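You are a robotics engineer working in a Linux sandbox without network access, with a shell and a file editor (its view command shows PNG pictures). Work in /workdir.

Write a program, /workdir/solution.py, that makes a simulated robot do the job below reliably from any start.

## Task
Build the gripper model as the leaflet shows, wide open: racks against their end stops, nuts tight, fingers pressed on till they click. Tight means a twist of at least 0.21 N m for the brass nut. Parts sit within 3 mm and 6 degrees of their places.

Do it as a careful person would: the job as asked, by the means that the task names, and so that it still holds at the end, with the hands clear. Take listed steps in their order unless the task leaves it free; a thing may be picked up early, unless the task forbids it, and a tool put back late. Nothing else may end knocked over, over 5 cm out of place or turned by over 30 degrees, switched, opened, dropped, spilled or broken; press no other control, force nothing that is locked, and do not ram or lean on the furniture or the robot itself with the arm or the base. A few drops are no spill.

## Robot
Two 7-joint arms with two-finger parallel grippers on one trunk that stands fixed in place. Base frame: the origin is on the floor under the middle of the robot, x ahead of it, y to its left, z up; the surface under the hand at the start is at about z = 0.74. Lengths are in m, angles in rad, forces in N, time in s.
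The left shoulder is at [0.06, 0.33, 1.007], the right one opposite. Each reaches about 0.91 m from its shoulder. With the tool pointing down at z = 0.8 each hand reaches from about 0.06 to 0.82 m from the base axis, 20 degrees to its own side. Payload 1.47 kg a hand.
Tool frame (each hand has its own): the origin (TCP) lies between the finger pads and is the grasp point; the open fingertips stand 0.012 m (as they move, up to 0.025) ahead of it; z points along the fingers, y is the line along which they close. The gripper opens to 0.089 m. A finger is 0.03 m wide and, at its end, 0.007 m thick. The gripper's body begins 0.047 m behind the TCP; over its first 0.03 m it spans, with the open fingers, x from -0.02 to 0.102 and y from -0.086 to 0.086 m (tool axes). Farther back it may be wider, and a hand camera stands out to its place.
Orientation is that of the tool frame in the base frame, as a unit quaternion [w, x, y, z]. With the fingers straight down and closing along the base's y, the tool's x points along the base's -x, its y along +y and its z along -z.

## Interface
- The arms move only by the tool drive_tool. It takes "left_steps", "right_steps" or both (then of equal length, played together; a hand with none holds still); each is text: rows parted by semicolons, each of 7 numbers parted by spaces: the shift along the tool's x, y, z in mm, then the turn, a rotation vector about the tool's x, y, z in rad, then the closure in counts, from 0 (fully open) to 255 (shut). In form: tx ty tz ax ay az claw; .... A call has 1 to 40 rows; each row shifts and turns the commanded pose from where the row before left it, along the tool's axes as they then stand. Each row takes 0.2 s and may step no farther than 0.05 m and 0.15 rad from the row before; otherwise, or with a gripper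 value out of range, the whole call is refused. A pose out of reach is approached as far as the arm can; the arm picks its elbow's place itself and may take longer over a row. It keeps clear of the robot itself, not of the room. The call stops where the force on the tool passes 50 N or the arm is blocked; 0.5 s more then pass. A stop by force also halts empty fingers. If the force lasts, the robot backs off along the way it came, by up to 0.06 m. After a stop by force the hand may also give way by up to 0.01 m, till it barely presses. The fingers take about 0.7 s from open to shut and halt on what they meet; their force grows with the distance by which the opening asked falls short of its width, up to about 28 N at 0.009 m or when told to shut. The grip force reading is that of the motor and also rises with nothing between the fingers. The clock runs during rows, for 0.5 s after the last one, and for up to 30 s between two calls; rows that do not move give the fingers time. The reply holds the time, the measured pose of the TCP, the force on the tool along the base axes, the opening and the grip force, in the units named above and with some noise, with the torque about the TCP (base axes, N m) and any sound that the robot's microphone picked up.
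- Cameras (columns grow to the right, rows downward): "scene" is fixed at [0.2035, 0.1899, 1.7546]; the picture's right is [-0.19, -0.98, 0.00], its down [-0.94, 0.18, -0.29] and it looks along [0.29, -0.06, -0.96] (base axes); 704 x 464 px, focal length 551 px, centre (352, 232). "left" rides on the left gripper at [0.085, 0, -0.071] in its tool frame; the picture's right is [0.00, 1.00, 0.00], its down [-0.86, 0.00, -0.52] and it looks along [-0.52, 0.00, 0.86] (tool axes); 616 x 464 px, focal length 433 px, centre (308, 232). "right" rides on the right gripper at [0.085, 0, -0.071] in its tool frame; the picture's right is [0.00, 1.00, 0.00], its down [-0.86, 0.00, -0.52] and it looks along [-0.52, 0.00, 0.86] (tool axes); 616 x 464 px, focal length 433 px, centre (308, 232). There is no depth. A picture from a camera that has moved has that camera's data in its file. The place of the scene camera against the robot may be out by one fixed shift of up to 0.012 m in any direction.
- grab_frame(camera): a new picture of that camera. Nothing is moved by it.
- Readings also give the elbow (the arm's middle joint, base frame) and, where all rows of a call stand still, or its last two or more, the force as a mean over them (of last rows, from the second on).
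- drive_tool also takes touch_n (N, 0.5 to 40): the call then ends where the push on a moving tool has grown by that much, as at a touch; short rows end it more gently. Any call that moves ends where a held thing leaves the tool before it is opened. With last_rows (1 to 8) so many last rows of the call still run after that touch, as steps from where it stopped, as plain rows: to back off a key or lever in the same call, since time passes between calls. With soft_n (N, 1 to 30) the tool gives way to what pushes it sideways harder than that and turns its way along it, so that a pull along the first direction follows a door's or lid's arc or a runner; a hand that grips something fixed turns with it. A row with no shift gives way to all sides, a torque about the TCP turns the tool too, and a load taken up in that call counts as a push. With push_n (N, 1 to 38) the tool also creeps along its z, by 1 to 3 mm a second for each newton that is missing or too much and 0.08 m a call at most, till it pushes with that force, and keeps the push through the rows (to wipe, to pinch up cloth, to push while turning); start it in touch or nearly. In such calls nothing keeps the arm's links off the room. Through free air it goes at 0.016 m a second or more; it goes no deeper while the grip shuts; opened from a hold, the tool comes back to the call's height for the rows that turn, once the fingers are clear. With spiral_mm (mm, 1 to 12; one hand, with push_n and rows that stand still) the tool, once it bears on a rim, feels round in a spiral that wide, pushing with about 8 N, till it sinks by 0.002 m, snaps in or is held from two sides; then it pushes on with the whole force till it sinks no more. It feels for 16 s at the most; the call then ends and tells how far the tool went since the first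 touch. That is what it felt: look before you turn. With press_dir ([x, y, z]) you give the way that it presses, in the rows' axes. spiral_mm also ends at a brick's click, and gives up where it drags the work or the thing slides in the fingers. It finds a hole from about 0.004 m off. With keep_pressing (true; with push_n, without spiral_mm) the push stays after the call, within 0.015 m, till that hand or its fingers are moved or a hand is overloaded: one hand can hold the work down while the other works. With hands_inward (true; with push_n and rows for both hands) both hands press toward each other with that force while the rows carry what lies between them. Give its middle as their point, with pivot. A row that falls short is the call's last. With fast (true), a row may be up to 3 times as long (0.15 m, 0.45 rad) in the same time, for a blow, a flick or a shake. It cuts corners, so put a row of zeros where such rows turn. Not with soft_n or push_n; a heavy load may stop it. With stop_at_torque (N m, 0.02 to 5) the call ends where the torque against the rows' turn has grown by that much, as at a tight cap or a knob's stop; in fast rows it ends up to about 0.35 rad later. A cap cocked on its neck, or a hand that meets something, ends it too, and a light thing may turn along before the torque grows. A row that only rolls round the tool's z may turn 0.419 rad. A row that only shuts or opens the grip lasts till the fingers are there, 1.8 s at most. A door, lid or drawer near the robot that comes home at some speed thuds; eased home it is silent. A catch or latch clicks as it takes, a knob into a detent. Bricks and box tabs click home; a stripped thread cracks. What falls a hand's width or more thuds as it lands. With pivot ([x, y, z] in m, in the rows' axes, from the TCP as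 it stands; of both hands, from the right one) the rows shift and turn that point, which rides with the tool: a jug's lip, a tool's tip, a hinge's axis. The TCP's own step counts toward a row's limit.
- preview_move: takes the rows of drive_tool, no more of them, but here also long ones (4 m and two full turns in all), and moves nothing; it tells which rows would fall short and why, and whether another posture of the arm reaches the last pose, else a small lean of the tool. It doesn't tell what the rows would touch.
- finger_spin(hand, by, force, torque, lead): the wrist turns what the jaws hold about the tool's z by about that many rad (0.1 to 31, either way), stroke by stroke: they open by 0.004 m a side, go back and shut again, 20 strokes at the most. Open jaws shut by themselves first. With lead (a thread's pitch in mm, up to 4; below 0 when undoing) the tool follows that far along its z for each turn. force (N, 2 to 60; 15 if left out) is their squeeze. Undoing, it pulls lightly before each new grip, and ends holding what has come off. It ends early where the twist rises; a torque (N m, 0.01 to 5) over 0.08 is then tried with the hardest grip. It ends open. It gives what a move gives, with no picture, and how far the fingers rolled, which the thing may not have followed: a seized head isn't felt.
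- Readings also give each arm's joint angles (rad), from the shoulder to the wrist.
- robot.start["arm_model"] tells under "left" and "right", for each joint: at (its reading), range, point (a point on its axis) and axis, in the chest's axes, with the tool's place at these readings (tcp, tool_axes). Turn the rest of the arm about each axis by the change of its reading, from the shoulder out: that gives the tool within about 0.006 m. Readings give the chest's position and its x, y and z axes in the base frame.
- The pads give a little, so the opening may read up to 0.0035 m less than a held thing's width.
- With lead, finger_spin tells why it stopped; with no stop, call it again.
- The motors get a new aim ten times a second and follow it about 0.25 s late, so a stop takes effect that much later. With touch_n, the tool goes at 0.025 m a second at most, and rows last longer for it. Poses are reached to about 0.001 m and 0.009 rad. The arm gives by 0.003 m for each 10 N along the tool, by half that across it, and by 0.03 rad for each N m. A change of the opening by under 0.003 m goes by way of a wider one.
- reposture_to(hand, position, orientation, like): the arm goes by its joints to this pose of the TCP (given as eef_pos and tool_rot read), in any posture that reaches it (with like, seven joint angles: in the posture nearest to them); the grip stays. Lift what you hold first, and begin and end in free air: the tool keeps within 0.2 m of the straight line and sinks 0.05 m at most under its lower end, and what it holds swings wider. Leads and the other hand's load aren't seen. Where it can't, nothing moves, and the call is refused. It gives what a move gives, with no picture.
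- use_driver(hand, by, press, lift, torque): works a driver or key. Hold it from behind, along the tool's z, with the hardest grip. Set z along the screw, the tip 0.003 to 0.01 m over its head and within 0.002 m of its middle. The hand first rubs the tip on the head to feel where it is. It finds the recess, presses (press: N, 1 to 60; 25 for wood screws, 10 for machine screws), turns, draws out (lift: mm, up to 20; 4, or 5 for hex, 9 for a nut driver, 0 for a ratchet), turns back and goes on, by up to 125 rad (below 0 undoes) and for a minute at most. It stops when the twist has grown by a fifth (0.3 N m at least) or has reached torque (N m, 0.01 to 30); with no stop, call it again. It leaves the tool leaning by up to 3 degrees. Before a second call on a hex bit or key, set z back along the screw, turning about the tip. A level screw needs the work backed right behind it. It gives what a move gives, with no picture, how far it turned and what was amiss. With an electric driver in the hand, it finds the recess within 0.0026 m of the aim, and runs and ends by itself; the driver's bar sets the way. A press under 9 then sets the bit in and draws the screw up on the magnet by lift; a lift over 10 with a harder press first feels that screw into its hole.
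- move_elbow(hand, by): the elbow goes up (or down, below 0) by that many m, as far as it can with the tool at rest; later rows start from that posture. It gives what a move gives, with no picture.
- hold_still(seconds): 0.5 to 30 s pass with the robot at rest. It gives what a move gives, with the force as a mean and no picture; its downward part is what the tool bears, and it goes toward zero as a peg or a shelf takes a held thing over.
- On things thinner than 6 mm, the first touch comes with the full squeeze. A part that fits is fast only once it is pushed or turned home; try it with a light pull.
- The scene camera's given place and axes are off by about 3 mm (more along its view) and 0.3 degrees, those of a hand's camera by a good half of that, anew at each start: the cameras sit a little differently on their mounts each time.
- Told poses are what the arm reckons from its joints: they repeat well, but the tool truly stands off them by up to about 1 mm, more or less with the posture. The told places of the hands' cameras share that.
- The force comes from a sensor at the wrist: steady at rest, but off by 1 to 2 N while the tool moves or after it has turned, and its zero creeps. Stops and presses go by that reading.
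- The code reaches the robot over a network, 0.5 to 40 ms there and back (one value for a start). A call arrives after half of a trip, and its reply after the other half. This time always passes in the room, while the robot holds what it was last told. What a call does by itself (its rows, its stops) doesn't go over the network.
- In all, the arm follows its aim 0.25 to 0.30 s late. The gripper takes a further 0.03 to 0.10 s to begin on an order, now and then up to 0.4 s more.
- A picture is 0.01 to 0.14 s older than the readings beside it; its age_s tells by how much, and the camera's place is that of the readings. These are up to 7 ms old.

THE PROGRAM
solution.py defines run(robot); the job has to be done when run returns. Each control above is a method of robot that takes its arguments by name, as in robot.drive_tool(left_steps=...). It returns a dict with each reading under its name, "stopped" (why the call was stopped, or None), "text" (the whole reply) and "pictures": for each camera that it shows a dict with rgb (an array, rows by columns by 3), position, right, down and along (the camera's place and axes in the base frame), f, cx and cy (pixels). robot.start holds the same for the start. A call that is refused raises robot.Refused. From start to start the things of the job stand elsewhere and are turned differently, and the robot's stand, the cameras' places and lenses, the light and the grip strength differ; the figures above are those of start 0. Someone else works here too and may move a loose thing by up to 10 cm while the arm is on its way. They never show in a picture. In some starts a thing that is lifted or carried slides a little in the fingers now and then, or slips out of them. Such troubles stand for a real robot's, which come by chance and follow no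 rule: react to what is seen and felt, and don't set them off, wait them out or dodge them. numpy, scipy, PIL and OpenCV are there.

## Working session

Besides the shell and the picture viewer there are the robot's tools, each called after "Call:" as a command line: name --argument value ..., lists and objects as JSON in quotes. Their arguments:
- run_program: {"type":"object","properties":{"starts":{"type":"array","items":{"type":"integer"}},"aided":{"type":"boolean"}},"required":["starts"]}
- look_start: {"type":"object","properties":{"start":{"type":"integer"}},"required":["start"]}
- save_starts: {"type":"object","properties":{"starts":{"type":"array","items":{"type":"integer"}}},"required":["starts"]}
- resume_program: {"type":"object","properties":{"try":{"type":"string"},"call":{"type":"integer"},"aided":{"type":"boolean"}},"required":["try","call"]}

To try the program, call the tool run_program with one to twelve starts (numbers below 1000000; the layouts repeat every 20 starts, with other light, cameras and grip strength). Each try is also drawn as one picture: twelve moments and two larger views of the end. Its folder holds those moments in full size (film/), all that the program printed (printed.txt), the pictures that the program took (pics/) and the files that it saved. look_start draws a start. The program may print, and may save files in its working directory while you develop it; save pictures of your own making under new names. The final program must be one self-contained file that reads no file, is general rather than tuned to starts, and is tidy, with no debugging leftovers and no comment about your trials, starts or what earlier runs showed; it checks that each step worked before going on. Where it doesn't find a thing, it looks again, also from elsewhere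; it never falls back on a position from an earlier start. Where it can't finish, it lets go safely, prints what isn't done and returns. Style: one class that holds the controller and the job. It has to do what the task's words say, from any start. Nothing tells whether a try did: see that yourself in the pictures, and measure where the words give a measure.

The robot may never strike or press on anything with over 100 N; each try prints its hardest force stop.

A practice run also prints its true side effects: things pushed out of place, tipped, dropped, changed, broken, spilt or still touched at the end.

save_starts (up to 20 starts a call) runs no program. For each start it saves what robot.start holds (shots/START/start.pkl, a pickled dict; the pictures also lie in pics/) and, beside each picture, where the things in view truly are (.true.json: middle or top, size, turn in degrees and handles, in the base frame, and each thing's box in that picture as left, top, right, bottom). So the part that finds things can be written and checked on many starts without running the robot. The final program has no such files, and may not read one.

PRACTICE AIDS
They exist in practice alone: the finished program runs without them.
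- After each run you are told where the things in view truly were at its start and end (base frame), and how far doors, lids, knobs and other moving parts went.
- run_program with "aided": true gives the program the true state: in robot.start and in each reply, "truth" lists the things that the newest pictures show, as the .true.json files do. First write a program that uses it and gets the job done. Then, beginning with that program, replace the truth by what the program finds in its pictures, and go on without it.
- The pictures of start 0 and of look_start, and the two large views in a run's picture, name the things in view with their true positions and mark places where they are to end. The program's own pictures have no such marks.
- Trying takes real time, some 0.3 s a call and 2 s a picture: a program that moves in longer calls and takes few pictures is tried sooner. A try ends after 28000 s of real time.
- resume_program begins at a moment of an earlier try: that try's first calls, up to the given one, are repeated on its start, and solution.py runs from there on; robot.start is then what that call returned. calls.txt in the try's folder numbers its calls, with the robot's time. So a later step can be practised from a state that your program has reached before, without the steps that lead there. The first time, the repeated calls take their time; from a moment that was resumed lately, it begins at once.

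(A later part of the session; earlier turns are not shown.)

Call:
run_program --starts '[71,74,77,79]' --aided true

```text
start 71: the program ran to its end; ended at 1100 s after 559 calls; force stops 0; side effects: none; picture: runs/025_start71/film.png
truly, at the start (base frame, m): gripper housing middle [0.375, 0.1, 0.791], turned -90.0 degrees; thrust ring middle [0.41, 0.23, 0.756], turned 37.0 degrees; pinion middle [0.277, -0.094, 0.76], turned 157.0 degrees; cover plate middle [0.525, 0.06, 0.756], turned 163.0 degrees; guide bar middle [0.548, 0.261, 0.76], turned -112.0 degrees; gear rack middle [0.438, 0.309, 0.77], turned -88.0 degrees; finger pad middle [0.364, 0.223, 0.763], turned -153.0 degrees; guide bar middle [0.505, -0.24, 0.748], turned 5.0 degrees; gear rack middle [0.436, -0.123, 0.77], turned 132.0 degrees; finger pad middle [0.365, -0.009, 0.763], turned -97.0 degrees; brass nut middle [0.295, 0.327, 0.759], turned 69.0 degrees; gripper finger middle [0.399, 0.401, 0.777], turned 4.0 degrees; brass nut middle [0.279, -0.217, 0.759], turned -159.0 degrees; gripper finger middle [0.332, -0.147, 0.777], turned -174.0 degrees; yellow lead middle [0.495, 0.594, 0.742]; yellow plug middle [0.477, 0.477, 0.746], turned -11.0 degrees
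truly, at the end (base frame, m): gripper housing middle [0.375, 0.1, 0.791], turned -90.0 degrees; pinion middle [0.375, 0.1, 0.814], turned 149.0 degrees; cover plate middle [0.375, 0.1, 0.818], turned -90.0 degrees; guide bar middle [0.418, 0.1, 0.806], turned -90.0 degrees; gear rack middle [0.364, 0.113, 0.816], turned -90.0 degrees; finger pad middle [0.376, 0.128, 0.869], turned -91.0 degrees; guide bar middle [0.332, 0.1, 0.806], turned 90.0 degrees; gear rack middle [0.386, 0.087, 0.816], turned 90.0 degrees; finger pad middle [0.374, 0.072, 0.869], turned 90.0 degrees; brass nut middle [0.331, 0.1, 0.83], turned -92.0 degrees; gripper finger middle [0.376, 0.142, 0.849], turned -90.0 degrees; brass nut middle [0.418, 0.1, 0.83], turned 114.0 degrees; gripper finger middle [0.374, 0.058, 0.849], turned 90.0 degrees; yellow plug middle [0.477, 0.477, 0.746], turned -11.0 degrees; yellow plug middle [0.512, 0.477, 0.746], turned -42.0 degrees; yellow lead middle [0.495, 0.594, 0.742]
23   0.56  26.07] yaw 0.1 tilt 0.1 [0.73 0.33 0.32 0.26]
[1021] hold [-0.94  0.   -0.36] 0.58 free [-1.27 -0.    0.27] [-0.    1.9   0.01] 0.62
[1021] track [ 0.04  0.19 -0.26] [375.12 100.07 798.16] yaw 89.5 tilt 0.3 0.66 1
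[1021] measure finger [-42.13   0.62  26.07] yaw -0.0 tilt 0.1 [0.71 0.36 0.31 0.17]
[1023] hover [-0.02  0.27 -0.26]
[1026] sink 18 [ 0.75 -0.03 -2.66] [-3.3 -1.9 12. ] [-0.07, 0.13, -0.01] []
[1026] eased [ 0.75 -0.03 -2.66] [-0.1  0.6  3.2]
[1027] eased [ 0.55 -0.33 -2.66] [0.4 1.1 1.8]
[1029] pushed 0.6 -1.7 []
[1031] track [-0.06 -0.21  0.12] [374.91 100.01 798.04] yaw 89.6 tilt 0.3 0.66 1
[1031] measure finger [-42.17   0.25  26.07] yaw 0.2 tilt 0.1 [0.82 0.3  0.75 0.23]
[1031] measure pad [-27.41   0.58  60.09] yaw 0.7 tilt 0.1 [0.48]
[1031] slide pad 0.4
[1031] DONE pad
[1046] inspect left pad 0.68 0.65 [364.57 223.21 752.09] yaw 26.8 tilt 0.0
[1055] slot [1.01 1.   1.02 0.6 ] 4 True [ 0. -1. -0.  1.]
[1055] direct left [0. 0. 6.] 14 16 lean 0 to [375.25 127.92 857.89] yaw 89.6 tilt 0.3
[1060] pre [0.1 0.1] 0.63
[1063] gripped 14.0 of 14 off [ 0.39  0.64 -0.37] [ 0.  -0.3  0. ]
[1064] lift [-0.2  0.1 -0.1]
[1069] hold [-0.33  0.41  0.11] 0.58 free [-0.04  0.39  0.02] [-0.    0.88  0.06] 0.65
[1069] track [ 0.36  0.11 -0.34] [375.27  99.89 798.38] yaw 89.6 tilt 0.2 0.65 1
[1069] measure finger [42.3  -0.53 26.01] yaw 179.7 tilt 0.0 [0.73 0.36 0.28 0.32]
[1070] hold [-0.56 -0.18  0.47] 0.6 free [ 3.1   0.04 -4.72] [-0.   -1.69  0.02] 0.61
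[1070] track [-0.21 -0.17  0.53] [375.07 100.07 797.85] yaw 89.7 tilt 0.2 0.63 1
[1070] measure finger [42.41 -0.6  26.01] yaw 179.6 tilt 0.0 [0.69 0.34 0.29 0.32]
[1072] hover [-0.3   0.09 -0.47]
[1075] sink 18 [ 1.38 -0.19 -0.57] [-3.8  1.8 15.3] [0.17, 0.36, -0.03] []
[1076] eased [ 0.78  0.01 -0.57] [-1.1  0.3  4.5]
[1077] eased [ 0.78  0.01 -0.57] [-0.3  0.3  3. ]
[1077] eased [ 0.58  0.11 -0.57] [ 0.4 -0.1  0.6]
[1079] pushed 0.8 -1.0 []
[1082] track [-0.12  0.17 -0.33] [374.95  99.9  798.18] yaw 89.6 tilt 0.3 0.63 1
[1082] measure finger [42.4  -1.05 26.01] yaw -180.0 tilt 0.0 [0.82 0.59 0.52 0.32]
[1082] measure pad [27.67 -1.16 60.02] yaw 179.7 tilt 0.0 [0.54]
[1082] slide pad 0.2
[1082] DONE pad
[1095] track [0.09 0.26 0.52] [374.98 100.2  797.67] yaw 89.5 tilt 0.1 0.67 1
[1095] measure finger [-42.39   0.26  26.06] yaw -0.0 tilt 0.1 [0.74 0.75 0.34 0.27]
[1095] measure pad [-27.72   0.72  60.07] yaw -0.1 tilt 0.1 [0.34]
[1095] slide pad 0.2
[1095] DONE pad
The gripper model is built.

start 74: the program ran to its end; ended at 1034 s after 487 calls; force stops 0; side effects: none; picture: runs/025_start74/film.png
truly, at the start (base frame, m): gripper housing middle [0.475, 0.0, 0.791], turned -90.0 degrees; thrust ring middle [0.366, 0.097, 0.756], turned 69.0 degrees; pinion middle [0.442, -0.187, 0.76], turned -42.0 degrees; cover plate middle [0.624, 0.045, 0.756], turned -137.0 degrees; guide bar middle [0.504, 0.347, 0.748], turned 15.0 degrees; gear rack middle [0.598, 0.249, 0.77], turned 54.0 degrees; finger pad middle [0.514, 0.113, 0.763], turned -36.0 degrees; guide bar middle [0.621, -0.092, 0.76], turned 46.0 degrees; gear rack middle [0.538, -0.21, 0.77], turned 87.0 degrees; finger pad middle [0.323, -0.039, 0.747], turned -19.0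 degrees; brass nut middle [0.363, 0.264, 0.759], turned 11.0 degrees; gripper finger middle [0.465, 0.262, 0.777], turned -162.0 degrees; brass nut middle [0.326, -0.326, 0.747], turned 87.0 degrees; gripper finger middle [0.464, -0.356, 0.765], turned -115.0 degrees; gripper kit board middle [0.5, 0.0, 0.746], turned -90.0 degrees
truly, at the end (base frame, m): gripper housing middle [0.475, 0.001, 0.791], turned -90.0 degrees; pinion middle [0.475, 0.001, 0.814], turned -61.0 degrees; cover plate middle [0.475, 0.0, 0.818], turned -90.0 degrees; guide bar middle [0.431, 0.001, 0.806], turned -91.0 degrees; gear rack middle [0.486, -0.013, 0.816], turned 90.0 degrees; finger pad middle [0.475, -0.027, 0.869], turned -91.0 degrees; guide bar middle [0.518, 0.001, 0.806], turned 90.0 degrees; gear rack middle [0.464, 0.014, 0.816], turned -90.0 degrees; finger pad middle [0.475, 0.028, 0.869], turned -90.0 degrees; brass nut middle [0.518, 0.0, 0.83], turned -127.0 degrees; gripper finger middle [0.475, 0.043, 0.849], turned -90.0 degrees; brass nut middle [0.431, 0.001, 0.83], turned -5.0 degrees; gripper finger middle [0.475, -0.042, 0.849], turned 90.0 degrees; yellow plug middle [0.577, 0.377, 0.746], turned -11.0 degrees; yellow lead middle [0.595, 0.495, 0.742]
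 0.  -1.1  2. ]
[910] pushed 0.4 -0.5 []
[912] track [ 0.12 -0.09 -0.01] [474.48   1.14 797.78] yaw 89.4 tilt 0.5 0.67 1
[912] measure finger [-42.73  -0.34  26.05] yaw -0.1 tilt 0.1 [0.86 0.64 0.54 0.35]
[912] measure pad [-27.88  -0.23  60.06] yaw -0.9 tilt 0.1 [0.61]
[912] slide pad -0.2
[912] DONE pad
[927] inspect right pad 0.67 0.66 [319.24 -49.23 747.1 ] yaw -140.7 tilt 90.0
[940] slot [0.93 0.35 0.6  0.6 ] 4 True [ 0. -0. -0.  0.]
[944] regrip right [ 3.03  0.   12.75] 22 16 lean 30 to [ 424.1  -219.36  752.  ] yaw -120.0 tilt 0.0
[950] pre [0.5 0.2] 0.55
[954] gripped 22.0 of 22 off [-1.16  0.65 -0.25] [-0.3 -0.1  0.5]
[955] lift [-0.2 -0.3  0.1]
[962] hold [-1.09 -0.2   0.69] 0.65 free [-10.15   0.27   9.68] [-0.01 -8.52  0.18] 0.55
[965] set down [-0.3   0.63  1.55] [ 0.4  0.1 -0.1]
[978] inspect right pad 0.66 0.68 [ 432.93 -224.96  762.48] yaw -120.3 tilt 90.0
[986] slot [1.03 0.99 0.95 0.6 ] 4 True [ 0. -1. -0.  1.]
[986] direct right [0. 0. 3.] 14 16 lean 0 to [475.47  28.8  857.74] yaw -90.6 tilt 0.5
[993] pre [0.2 0. ] 0.61
[997] gripped 14.0 of 14 off [-0.75  0.01  0.62] [-0.2  0.  -0.3]
[998] lift [ 0.  -0.2 -0.5]
[1002] hold [-0.53 -0.    0.19] 0.45 free [-0.57 -0.    0.17] [-0.   -0.18  0.02] 0.45
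[1002] track [-0.85  0.61 -0.18] [473.63   0.54 797.96] yaw 89.6 tilt 0.4 0.61 1
[1002] measure finger [42.46 -0.41 26.04] yaw 180.0 tilt 0.0 [0.65 0.32 0.26 0.29]
[1003] hold [-0.74 -0.    0.07] 0.52 free [-0.82 -0.    0.09] [-0.   -0.19  0.02] 0.52
[1003] track [-0.08 -0.21  0.09] [473.55   0.75 797.87] yaw 89.7 tilt 0.3 0.57 1
[1003] measure finger [42.5  -0.48 26.04] yaw -179.9 tilt 0.0 [0.61 0.33 0.33 0.3 ]
[1005] hover [-0.13 -0.01 -0.17]
[1008] sink 18 [ 0.58 -0.11 -0.97] [-2.9 -2.4 11.6] [-0.09, 0.17, 0.02] []
[1009] eased [ 0.48 -0.01 -0.97] [-1.5 -1.   6.8]
[1009] eased [ 0.28 -0.01 -0.97] [-0.3  0.1  3.5]
[1010] eased [-0.12 -0.31 -0.97] [0.9 0.5 2.3]
[1012] pushed 0.4 0.3 []
[1014] track [ 0.31  0.2  -0.09] [473.86   0.56 797.96] yaw 89.7 tilt 0.3 0.61 1
[1014] measure finger [42.52 -0.71 26.04] yaw -179.8 tilt 0.0 [0.8  0.62 0.52 0.34]
[1014] measure pad [27.66 -0.62 60.05] yaw 180.0 tilt 0.0 [0.59]
[1014] slide pad 0.1
[1014] DONE pad
[1029] track [-1.04  0.37  0.18] [474.4    1.49 797.63] yaw 89.3 tilt 0.2 0.62 1
[1029] measure finger [-42.94  -0.33  26.04] yaw -0.3 tilt 0.1 [0.65 0.54 0.63 0.41]
[1029] measure pad [-27.99  -0.18  60.05] yaw -0.6 tilt 0.1 [0.49]
[1029] slide pad -0.4
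[1029] DONE pad
The gripper model is built.

start 77: the program ran to its end; ended at 1017 s after 632 calls; force stops 0; side effects: none; picture: runs/025_start77/film.png
truly, at the start (base frame, m): gripper housing middle [0.448, 0.094, 0.791], turned 4.0 degrees; thrust ring middle [0.4, 0.362, 0.756], turned 43.0 degrees; pinion middle [0.387, -0.073, 0.76], turned 13.0 degrees; cover plate middle [0.619, -0.034, 0.756], turned -46.0 degrees; guide bar middle [0.586, 0.38, 0.759], turned 128.0 degrees; gear rack middle [0.538, 0.26, 0.77], turned -88.0 degrees; finger pad middle [0.333, 0.267, 0.751], turned -52.0 degrees; guide bar middle [0.557, -0.246, 0.76], turned -177.0 degrees; gear rack middle [0.538, -0.16, 0.77], turned 87.0 degrees; finger pad middle [0.393, -0.298, 0.751], turned 99.0 degrees; brass nut middle [0.335, 0.337, 0.747], turned -75.0 degrees; gripper finger middle [0.461, 0.311, 0.777], turned -95.0 degrees; brass nut middle [0.316, -0.232, 0.747], turned 58.0 degrees; gripper finger middle [0.383, -0.206, 0.777], turned 155.0 degrees; gripper kit board middle [0.5, 0.05, 0.746], turned -90.0 degrees
truly, at the end (base frame, m): gripper housing middle [0.441, 0.152, 0.791], turned 4.0 degrees; pinion middle [0.441, 0.152, 0.814], turned 4.0 degrees; cover plate middle [0.441, 0.152, 0.818], turned 4.0 degrees; guide bar middle [0.438, 0.195, 0.806], turned -176.0 degrees; gear rack middle [0.429, 0.14, 0.816], turned 3.0 degrees; finger pad middle [0.333, 0.267, 0.751], turned -52.0 degrees; guide bar middle [0.444, 0.109, 0.806], turned -176.0 degrees; gear rack middle [0.453, 0.164, 0.816], turned -176.0 degrees; finger pad middle [0.393, -0.298, 0.751], turned 99.0 degrees; brass nut middle [0.438, 0.195, 0.833],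 turned -132.0 degrees; gripper finger middle [0.461, 0.311, 0.777], turned -95.0 degrees; brass nut middle [0.316, -0.232, 0.747], turned 58.0 degrees; gripper finger middle [0.383, -0.206, 0.777], turned 155.0 degrees; gripper kit board middle [0.5, 0.05, 0.746], turned -90.0 degrees; red plug middle [0.647, 0.427, 0.746], turned -84.0 degrees; red plug middle [0.682, 0.427, 0.746], turned -4.0 degrees
 -3.2 tilt 0.0
[809] stock [('finger', 0.73), ('finger', 0.67), ('pad', 0.65), ('pad', 0.75), ('nut', 0.74), ('nut', 0.77)] missing []
[820] inspect left nut 0.74 0.76 [440.12 176.88 825.59] yaw 18.2 tilt 0.3
[820] direct left [-0.  0.  2.] 29 16 lean 0 to [439.69 176.83 822.  ] yaw 3.7 tilt 0.0
[826] pre [0.1 0.4] 0.73
[830] gripped 28.8 of 29 off [ 0.49 -0.34 -0.25] [2.  1.7 0.2]
[832] lift [ -2.   -1.5 -17.1]
Trying again: the nut is stuck.
[864] housing [442.08 136.49 798.  ] yaw 4.2 tilt 0.0 0.75 0.43
[880] inspect right nut 0.44 0.78 [ 316.49 -231.86  740.74] yaw -2.8 tilt 0.0
[880] stock [('finger', 0.7), ('finger', 0.69), ('nut', 0.68), ('pad', 0.67), ('pad', 0.64), ('nut', 0.78)] missing []
[891] inspect left nut 0.68 0.74 [439.23 179.26 826.35] yaw 17.6 tilt 0.5
[895] direct right [0. 0. 2.] 29 16 lean 1 to [439.69 176.83 822.  ] yaw 3.7 tilt 0.0
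[903] pre [0.6 1. ] 0.75
[907] gripped 29.1 of 29 off [-0.9   0.21 -0.27] [1.9 0.5 0. ]
Trying again: the right hand fell short of its goal.
[911] lift [  1.4  -2.2 -17.7]
Trying again: the right hand was stopped in row 6 (right hand): the held thing left the tool; the commanded pose is now the measured one.
[942] housing [439.81 146.76 798.  ] yaw 5.9 tilt 0.0 0.73 0.4
[962] inspect left nut 0.57 0.76 [435.07 189.27 826.01] yaw 16.7 tilt 0.8
[971] inspect left pad 0.54 0.68 [331.86 267.56 739.88] yaw 127.6 tilt 0.0
[982] inspect right nut 0.46 0.79 [ 316.36 -232.03  740.02] yaw -2.6 tilt 0.0
[982] stock [('finger', 0.74), ('finger', 0.68), ('pad', 0.62), ('nut', 0.76), ('pad', 0.68), ('nut', 0.79)] missing []
[993] inspect left nut 0.76 0.77 [435.09 189.65 825.68] yaw 16.6 tilt 0.2
[993] direct left [-0.  0.  2.] 29 16 lean 0 to [435.34 190.14 822.  ] yaw 5.9 tilt 0.0
[998] pre [0.2 0.2] 0.72
[1002] gripped 28.8 of 29 off [-0.66 -0.07  0.39] [0.3 0.2 0.1]
[1005] lift [ -0.1  -2.8 -19.3]
Stopped: the left hand fell short of its goal. Not done: nut, nut, finger, finger, pad, pad.
[1010] SHORT 7 [437.8 192.1 857.9] yaw -57.7 tilt 179.4 [433.8 188.4 853.7] yaw -58.2 tilt 179.4 [-1.197, 0.92, 1.693, 2.379, -1.028, 1.196, 0.103] 336 time_s: 1010.0
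left_eef_pos: [0.4338, 0.1884, 0.8537]
left_tool_rot: [-0.005, 0.874, -0.486, 0.002]
left_wrist_force: [-0.4, 4.0, -12.8]
left_torque: [0.17, 0.01, 0.02]
left_width: 0.0288
left_grasp_force: 28.0
left_joint angles: [-1.197, 0.92, 1.693, 2.379, -1.028, 1.196, 0.103]
left_elbow: [0.1921
[1012] lift [  0.7  -4.3 -19.3]
The hands could not be cleared: the nut is stuck.

start 79: the program ran to its end; ended at 616 s after 312 calls; force stops 0; side effects: none; picture: runs/025_start79/film.png
truly, at the start (base frame, m): gripper housing middle [0.438, 0.138, 0.79], turned 89.0 degrees; thrust ring middle [0.37, -0.074, 0.744], turned 109.0 degrees; pinion middle [0.467, 0.004, 0.76], turned -134.0 degrees; cover plate middle [0.663, 0.148, 0.756], turned -105.0 degrees; guide bar middle [0.689, 0.389, 0.76], turned -142.0 degrees; gear rack middle [0.584, 0.325, 0.77], turned -75.0 degrees; finger pad middle [0.692, 0.002, 0.763], turned 139.0 degrees; guide bar middle [0.554, 0.119, 0.76], turned -101.0 degrees; gear rack middle [0.594, -0.189, 0.77], turned -105.0 degrees; finger pad middle [0.507, -0.136, 0.763], turned -99.0 degrees; brass nut middle [0.409, 0.43, 0.752], turned 37.0 degrees; gripper finger middle [0.468, 0.415, 0.777], turned 38.0 degrees; brass nut middle [0.391, -0.208, 0.753], turned 159.0 degrees; gripper finger middle [0.471, -0.213, 0.777], turned 33.0 degrees; gripper kit board middle [0.55, 0.1, 0.746], turned -90.0 degrees
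truly, at the end (base frame, m): gripper housing middle [0.437, 0.138, 0.79], turned 90.0 degrees; pinion middle [0.437, 0.138, 0.813], turned -90.0 degrees; cover plate middle [0.437, 0.138, 0.817], turned -90.0 degrees; guide bar middle [0.393, 0.139, 0.804], turned 90.0 degrees; gear rack middle [0.448, 0.125, 0.815], turned 89.0 degrees; finger pad middle [0.692, 0.002, 0.763], turned 139.0 degrees; guide bar middle [0.48, 0.138, 0.806], turned -90.0 degrees; gear rack middle [0.425, 0.151, 0.814], turned -91.0 degrees; finger pad middle [0.507, -0.136, 0.763], turned -99.0 degrees; brass nut middle [0.393, 0.139, 0.828], turned -62.0 degrees; gripper finger middle [0.468, 0.415, 0.777], turned 38.0 degrees; brass nut middle [0.391, -0.208, 0.753], turned 158.0 degrees; gripper finger middle [0.471, -0.213, 0.777], turned 33.0 degrees; gripper kit board middle [0.55, 0.1, 0.746], turned -90.0 degrees
39, 0.784, 3.049, 3.163, -1.829, 0.372, 2.058] 82 time_s: 613.3
left_eef_pos: [0.2997, 0.4702, 1.0599]
left_tool_rot: [0.002, 0.967, -0.255, -0.001]
left_wrist_force: [-2.5, 2.1, 1.3]
left_torque: [-0.32, -0.39, 0.04]
left_width: 0.0351
left_grasp_force: 0.1
left_joint angles: [0.007, -0.756, -0.361, 2.36, -0.244, 1.51, -0.763]
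left_elbow: [-0.1051
Trying again: the right hand fell short of its goal.
[614] SHORT 44 [ 304.6  -210.58  901.22] yaw 2.1 tilt 129.3 [ 339.1 -209.8  873.8] yaw 2.1 tilt 129.3 [-2.642, 0.791, 3.051, 3.164, -1.819, 0.368, 2.044] 82 time_s: 614.0
left_eef_pos: [0.2996, 0.4701, 1.0599]
left_tool_rot: [0.002, 0.967, -0.255, -0.001]
left_wrist_force: [-2.6, 1.9, 1.2]
left_torque: [-0.3, -0.4, 0.05]
left_width: 0.0351
left_grasp_force: 0.1
left_joint angles: [0.007, -0.756, -0.361, 2.36, -0.244, 1.51, -0.763]
left_elbow: [-0.1051, 
Trying again: the right hand fell short of its goal.
[615] SHORT 45 [ 304.3  -210.58  902.32] yaw 2.1 tilt 129.3 [ 339.2 -209.7  873.8] yaw 2.1 tilt 129.3 [-2.642, 0.791, 3.051, 3.164, -1.819, 0.368, 2.044] 82 time_s: 614.8
left_eef_pos: [0.2997, 0.4702, 1.0599]
left_tool_rot: [0.002, 0.967, -0.255, -0.001]
left_wrist_force: [-2.4, 1.9, 1.0]
left_torque: [-0.28, -0.37, 0.03]
left_width: 0.0351
left_grasp_force: 0.0
left_joint angles: [0.007, -0.756, -0.361, 2.36, -0.244, 1.51, -0.763]
left_elbow: [-0.1051
Trying again: the right hand fell short of its goal.
[616] SHORT 46 [ 304.4  -210.48  902.32] yaw 2.1 tilt 129.3 [ 340.2 -208.5  873.9] yaw 2.2 tilt 129.3 [-2.635, 0.78, 3.053, 3.159, -1.819, 0.374, 2.054] 84 time_s: 615.5
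left_eef_pos: [0.2997, 0.4702, 1.0599]
left_tool_rot: [0.002, 0.967, -0.255, -0.001]
left_wrist_force: [-2.3, 1.7, 1.5]
left_torque: [-0.25, -0.37, 0.04]
left_width: 0.0351
left_grasp_force: 0.1
left_joint angles: [0.007, -0.756, -0.361, 2.36, -0.244, 1.51, -0.763]
left_elbow: [-0.1051
Stopped: the right hand fell short of its goal. Not done: nut, finger, finger, pad, pad.
[616] SHORT 44 [ 305.4  -209.32  902.42] yaw 2.2 tilt 129.3 [ 340.  -208.8  874.8] yaw 2.1 tilt 129.3 [-2.637, 0.787, 3.054, 3.161, -1.808, 0.372, 2.04] 83 time_s: 616.2
left_eef_pos: [0.2996, 0.4701, 1.0599]
left_tool_rot: [0.002, 0.967, -0.255, -0.001]
left_wrist_force: [-2.3, 1.6, 1.2]
left_torque: [-0.24, -0.35, 0.04]
left_width: 0.0351
left_grasp_force: 0.0
left_joint angles: [0.007, -0.756, -0.361, 2.36, -0.244, 1.51, -0.763]
left_elbow: [-0.1051
The hands could not be cleared: the right hand fell short of its goal.
```

```bash
cd /workdir; grep -vE "^left_|^right_" runs/025_start77/printed.txt | awk '/DONE rack/{n++} n>=2' | cut -c1-260 | head -75
```

```text
[380] DONE rack
[388] inspect right cover 0.72 0.86 [619.25 -33.99 752.14] yaw 43.3 tilt 0.1
[388] direct right [0.  0.  1.5] 48 16 lean 0 to [448.26  94.6  814.04] yaw 92.9 tilt 0.3
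[393] pre [0.2 0.1] 0.9
[398] gripped 48.0 of 48 off [ 0.55  0.25 -0.49] [ 0.2 -0.1 -0.2]
[399] lift [ 0.1  0.1 -1.3]
[403] hold [-0.7  -0.14  0.24] 0.86 free [-0.73 -0.13  0.27] [ 0.01 -0.17  0.3 ] 0.86
[403] track [-0.69  0.06 -0.1 ] [448.39  93.84 798.14] yaw 2.9 tilt 0.4 0.65 1
[404] hold [-0.31  0.18  0.46] 0.87 free [-0.33  0.18  0.48] [ 0.01 -0.18  0.36] 0.87
[404] track [ 0.27 -0.09  0.26] [448.29  94.1  797.88] yaw 3.0 tilt 0.5 0.55 1
[406] hover [ 0.14  0.22 -0.37]
[409] sink 8 [0.16 0.28 0.63] [ 0.1 -0.1  1. ] [0.1, 0.1, 0.03] []
[411] track [ 0.01  0.06 -0.19] [448.35  94.11 798.07] yaw 3.0 tilt 0.5 0.65 1
[411] measure cover [ 0.03 -0.01 16.  ] yaw 90.0 tilt 0.0 [0.77]
[411] slide cover -0.0
[411] DONE cover
[425] inspect left nut 0.74 0.78 [334.22 337.26 740.52] yaw 14.8 tilt 0.0
[425] direct left [-0.   0.   7.5] 29 16 lean 0 to [445.98 137.85 821.71] yaw -57.0 tilt 0.5
[430] pre [0.  0.2] 0.67
[433] met [ 0.44 -0.11 -2.46] [-0.1  0.2  0.3] [-0.02, 0.01, 0.0] []
[437] gripped 28.8 of 29 off [ 0.14 -0.11 -3.66] [-2.7  2.6  5.5]
[438] lift [ 0.  -0.1 -0.7]
[443] hold [-1.01  0.53  1.14] 0.74 free [-1.38  0.53  1.47] [ 0.   -0.48  0.04] 0.75
[443] track [-0.71  0.92  0.21] [447.25  94.5  797.87] yaw 3.2 tilt 0.3 0.6 1
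[444] hold [-0.64  0.55  0.52] 0.71 free [-0.63  0.55  0.52] [-0.    0.09 -0.09] 0.72
[444] track [ 0.01 -0.01 -0.16] [447.27  94.49 798.02] yaw 3.2 tilt 0.1 0.61 1
[446] hover [0.06 0.21 0.74]
[447] sink 4 [-0.12  0.01  7.14] [-0.1  0.   0. ] [0.0, 0.03, 0.0] []
[451] bite [ 0.1  0.  -0.2] [0. 0. 0.] [-0.1 -0.1 -0.8] []
[452] bitten [0. 0. 0.] [ 0.2 -0.2  0.2] []
[514] spin [0.2  0.1  4.34] [0.5 0.5 0.1] ['fingers rolled: 17.628', 'strokes: 7']
[516] spin [-0.3   0.3   6.14] [0.5 0.7 1.2] ['fingers rolled: 0.0', 'strokes: 0', 'stopped: the grip shut on nothing']
Trying again: the nut did not run down its stud.
[551] housing [446.6   93.85 798.  ] yaw 179.2 tilt 0.0 0.69 0.23
[566] inspect right pad 0.59 0.76 [ 393.26 -298.22  739.63] yaw 98.2 tilt 0.0
[577] inspect left nut 0.57 0.62 [445.24 138.51 825.46] yaw -6.6 tilt 1.7
[586] inspect left pad 0.56 0.7 [332.11 267.52 740.05] yaw 127.5 tilt 0.0
[597] inspect right nut 0.45 0.77 [ 316.5  -231.96  740.44] yaw -2.7 tilt 0.0
[597] stock [('finger', 0.76), ('finger', 0.65), ('pad', 0.76), ('nut', 0.62), ('pad', 0.7), ('nut', 0.77)] missing []
[608] inspect left nut 0.62 0.77 [444.89 137.94 826.12] yaw -10.4 tilt 0.4
[608] direct left [-0.  0.  2.] 29 16 lean 0 to [444.88 138.01 822.04] yaw -26.8 tilt 0.1
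[614] pre [0.2 0.1] 0.7
[618] gripped 28.8 of 29 off [-0.38 -0.45 -0.15] [1.1 0.8 0.1]
[620] lift [ -0.7  -2.8 -18.9]
[625] SHORT 6 [445.3 140.8 888.4] yaw -54.9 tilt 179.2 [447.3 139.2 894. ] yaw -54.9 tilt 179.2 [-1.154, 0.407, 1.677, 2.281, -0.483, 0.96, -0.136] 380 time_s: 625.3
Trying again: the nut is stuck.
[653] housing [447.05  96.57 798.  ] yaw 3.4 tilt 0.0 0.73 0.49
[666] inspect right pad 0.6 0.76 [ 393.24 -298.31  739.35] yaw 97.7 tilt 0.0
[677] inspect left nut 0.49 0.36 [603.79 430.12 754.34] yaw 89.5 tilt 90.0
[686] inspect left pad 0.47 0.68 [340.71 273.85 750.79] yaw -52.7 tilt 90.0
[694] inspect left nut 0.46 0.38 [568.98 428.78 754.51] yaw 90.5 tilt 90.0
[707] inspect right nut 0.31 0.78 [ 316.23 -231.89  740.39] yaw -2.8 tilt 0.0
[707] stock [('finger', 0.72), ('finger', 0.71), ('nut', 0.67), ('pad', 0.76), ('pad', 0.68), ('nut', 0.78)] missing []
[718] inspect left nut 0.67 0.76 [444.78 139.61 825.6 ] yaw 19.6 tilt 0.5
[723] direct right [0. 0. 2.] 29 16 lean 1 to [444.88 138.01 822.04] yaw 3.2 tilt 0.1
[729] pre [0.6 0.3] 0.81
[733] gripped 28.8 of 29 off [-1.04  0.17  0.02] [1.7 0.3 0.3]
Trying again: the right hand fell short of its goal.
[737] lift [  0.9  -3.  -19. ]
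Trying again: the right hand was stopped in row 6 (right hand): the held thing left the tool; the commanded pose is now the measured one.
[769] housing [442.5  133.32 798.  ] yaw 3.7 tilt 0.0 0.73 0.47
[784] inspect right pad 0.61 0.75 [ 392.85 -298.22  739.11] yaw 98.2 tilt 0.0
[795] inspect left nut 0.59 0.74 [440.19 176.53 826.06] yaw 17.3 tilt 0.6
[809] inspect right nut 0.52 0.77 [ 316.44 -231.91  740.23] yaw -3.2 tilt 0.0
[809] stock [('finger', 0.73), ('finger', 0.67), ('pad', 0.65), ('pad', 0.75), ('nut', 0.74), ('nut', 0.77)] missing []
[820] inspect left nut 0.74 0.76 [440.12 176.88 825.59] yaw 18.2 tilt 0.3
[820] direct left [-0.  0.  2.] 29 16 lean 0 to [439.69 176.83 822.  ] yaw 3.7 tilt 0.0
[826] pre [0.1 0.4] 0.73
[830] gripped 28.8 of 29 off [ 0.49 -0.34 -0.25] [2.  1.7 0.2]
[832] lift [ -2.   -1.5 -17.1]
Trying again: the nut is stuck.
[864] housing [442.08 136.49 798.  ] yaw 4.2 tilt 0.0 0.75 0.43
[880] inspect right nut 0.44 0.78 [ 316.49 -231.86  740.74] yaw -2.8 tilt 0.0
[880] stock [('finger', 0.7), ('finger', 0.69), ('nut', 0.68), ('pad', 0.67), ('pad', 0.64), ('nut', 0.78)] missing []
[891] inspect left nut 0.68 0.74 [439.23 179.26 826.35] yaw 17.6 tilt 0.5
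```

```bash
cd /workdir; grep -vE "^left_|^right_" runs/025_start79/printed.txt | awk '/DONE cover/{n++} n>=1' | cut -c1-260 | head -40; grep -E "calibrated|housing" runs/025_start79/printed.txt | cut -c1-200; for s in 71 74; do grep -E "Trying|SHORT|met|undo|regrip|spiral" runs/025_start$s/printed.txt | cut -c1-200; done
```

```text
[415] DONE cover
[424] inspect left nut 0.75 0.69 [408.69 425.31 746.97] yaw 14.7 tilt 46.0
[424] direct left [0. 0. 5.] 29 16 lean 46 to [393.28 139.97 820.69] yaw 29.3 tilt 0.7
[429] pre [1.1 1.4] 0.72
[432] gripped 28.9 of 29 off [ 0.7  -0.72 -0.61] [1.4 0.4 2.8]
[434] lift [ 0.3  0.1 -0.4]
[438] hold [0.09 0.03 0.26] 0.7 free [-0.34  0.05  0.57] [ 0.01 -0.66 -0.04] 0.71
[438] track [0.55 0.19 0.02] [437.09 138.83 797.17] yaw 89.2 tilt 1.0 0.59 1
[439] hold [0.22 0.12 0.19] 0.69 free [-0.1   0.13  0.43] [ 0.01 -0.5  -0.11] 0.7
[439] track [ 0.1  -0.14  0.26] [437.26 138.77 796.92] yaw 89.1 tilt 1.4 0.57 1
[441] hover [-0.06  0.06 -0.37]
[442] sink 4 [ 0.06 -0.17  7.12] [0.3 0.4 0.2] [-0.08, 0.08, -0.01] []
[446] bite [-0.5  0.  -0.3] [0.  0.1 0. ] [-1.  -0.2 -0.7] []
[446] bitten [0.  0.1 0. ] [-0.7 -0.1 -0.1] []
[506] spin [-0.1   0.5   3.62] [ 2.1 -1.9 -1.5] ['fingers rolled: 16.755', 'strokes: 6']
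[566] spin [ 0.2   0.1  -0.38] [ 2.4 -1.9 -2. ] ['fingers rolled: 15.708', 'strokes: 6']
[586] spin [ 0.4   0.   -0.08] [-2.2  1.9  1.4] ['fingers rolled: 0.017', 'strokes: 2', 'stopped: the twist at the wrist rose to the torque asked for']
[588] track [-0.66  0.02  0.37] [436.64 138.96 796.54] yaw 89.4 tilt 1.3 0.68 1
[588] measure nut [-0.09 43.55 24.  ] yaw -1.5 tilt 0.0 [0.73]
[588] slide nut -0.0
[588] DONE nut
[601] inspect right nut 0.7 0.68 [ 397.16 -208.7   747.85] yaw 22.7 tilt 51.7
[601] direct right [-0.   0.   7.5] 29 16 lean 52 to [479.67 138.48 821.54] yaw 89.4 tilt 1.3
[608] SHORT 76 [ 336.6  -210.06  795.76] yaw -0.8 tilt 128.3 [ 339.4 -210.1  871.8] yaw 3.4 tilt 129.5 [-2.648, 0.777, 3.056, 3.161, -1.829, 0.365, 2.047] 83 time_s: 608.5
[610] SHORT 321 [ 300. -470. 1060.] yaw 30.0 tilt 180.0 [ 340.2 -211.7  873.2] yaw 3.6 tilt 130.1 [-2.66, 0.784, 3.046, 3.161, -1.81, 0.351, 2.005] 83 time_s: 609.5
[610] SHORT 76 [ 336.6  -210.06  795.76] yaw -0.8 tilt 128.3 [ 339.6 -210.8  871.7] yaw 2.1 tilt 129.3 [-2.641, 0.778, 3.046, 3.163, -1.848, 0.37, 2.072] 82 time_s: 610.4
Trying again: the right hand fell short of its goal.
[611] SHORT 45 [ 304.81 -211.7   900.22] yaw 2.1 tilt 129.3 [ 339.7 -210.8  871.9] yaw 2.1 tilt 129.3 [-2.641, 0.778, 3.046, 3.161, -1.847, 0.37, 2.07] 82 time_s: 611.1
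Trying again: the right hand fell short of its goal.
[612] SHORT 45 [ 304.9  -211.58  900.42] yaw 2.1 tilt 129.3 [ 339.9 -211.   872.9] yaw 2.1 tilt 129.3 [-2.644, 0.785, 3.046, 3.163, -1.836, 0.368, 2.058] 82 time_s: 611.9
Trying again: the right hand fell short of its goal.
[613] SHORT 45 [ 305.1  -211.78  901.42] yaw 2.1 tilt 129.3 [ 339.3 -209.7  872.7] yaw 2.2 tilt 129.3 [-2.639, 0.784, 3.049, 3.163, -1.829, 0.372, 2.058] 82 time_s: 612.6
Trying again: the right hand fell short of its goal.
[613] SHORT 45 [ 304.5  -210.52  901.22] yaw 2.2 tilt 129.3 [ 339.4 -209.8  872.7] yaw 2.1 tilt 129.3 [-2.639, 0.784, 3.049, 3.163, -1.829, 0.372, 2.058] 82 time_s: 613.3
Trying again: the right hand fell short of its goal.
[614] SHORT 44 [ 304.6  -210.58  901.22] yaw 2.1 tilt 129.3 [ 339.1 -209.8  873.8] yaw 2.1 tilt 129.3 [-2.642, 0.791, 3.051, 3.164, -1.819, 0.368, 2.044] 82 time_s: 614.0
Trying again: the right hand fell short of its goal.
[615] SHORT 45 [ 304.3  -210.58  902.32] yaw 2.1 tilt 129.3 [ 339.2 -209.7  873.8] yaw 2.1 tilt 129.3 [-2.642, 0.791, 3.051, 3.164, -1.819, 0.368, 2.044] 82 time_s: 614.8
Trying again: the right hand fell short of its goal.
[616] SHORT 46 [ 304.4  -210.48  902.32] yaw 2.1 tilt 129.3 [ 340.2 -208.5  873.9] yaw 2.2 tilt 129.3 [-2.635, 0.78, 3.053, 3.159, -1.819, 0.374, 2.054] 84 time_s: 615.5
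[42] housing [437.11 140.25 798.  ] yaw 89.3 tilt 0.0 0.78 0.48
[61] calibrated right [437.03 138.27 796.56] yaw 89.2 tilt 1.4 [ 1.05 -1.31  1.05 -0.29 -0.05  0.22] [0.72, 0.64, 0.69, 0.61, 0.38]
[85] calibrated left [436.91 139.19 796.49] yaw 89.3 tilt 1.3 [-0.03 -1.66 -0.96 -0.27  0.08  0.01] [0.74, 0.68, 0.61, 0.61, 0.43]
[224] spiral [ 0.73 -0.29  0.49] stopped in row 3 (right hand): it sank and bears again, or is held from two sides; the commanded pose is now the measured one
Trying again: the left hand was stopped in row 7 (left hand): the held thing left the tool; the commanded pose is now the measured one.
[372] spiral [ 0.93  0.71 24.78] None
Trying again: the nut has moved.
[297] spiral [ 0.2   0.06 25.44] None
[311] spiral [-0.61  0.03  0.54] stopped in row 3 (right hand): it sank and bears again, or is held from two sides; the commanded pose is now the measured one
[444] spiral [ 0.05 -0.38  0.39] stopped in row 3 (left hand): it sank and bears again, or is held from two sides; the commanded pose is now the measured one
[944] regrip right [ 3.03  0.   12.75] 22 16 lean 30 to [ 424.1  -219.36  752.  ] yaw -120.0 tilt 0.0
```

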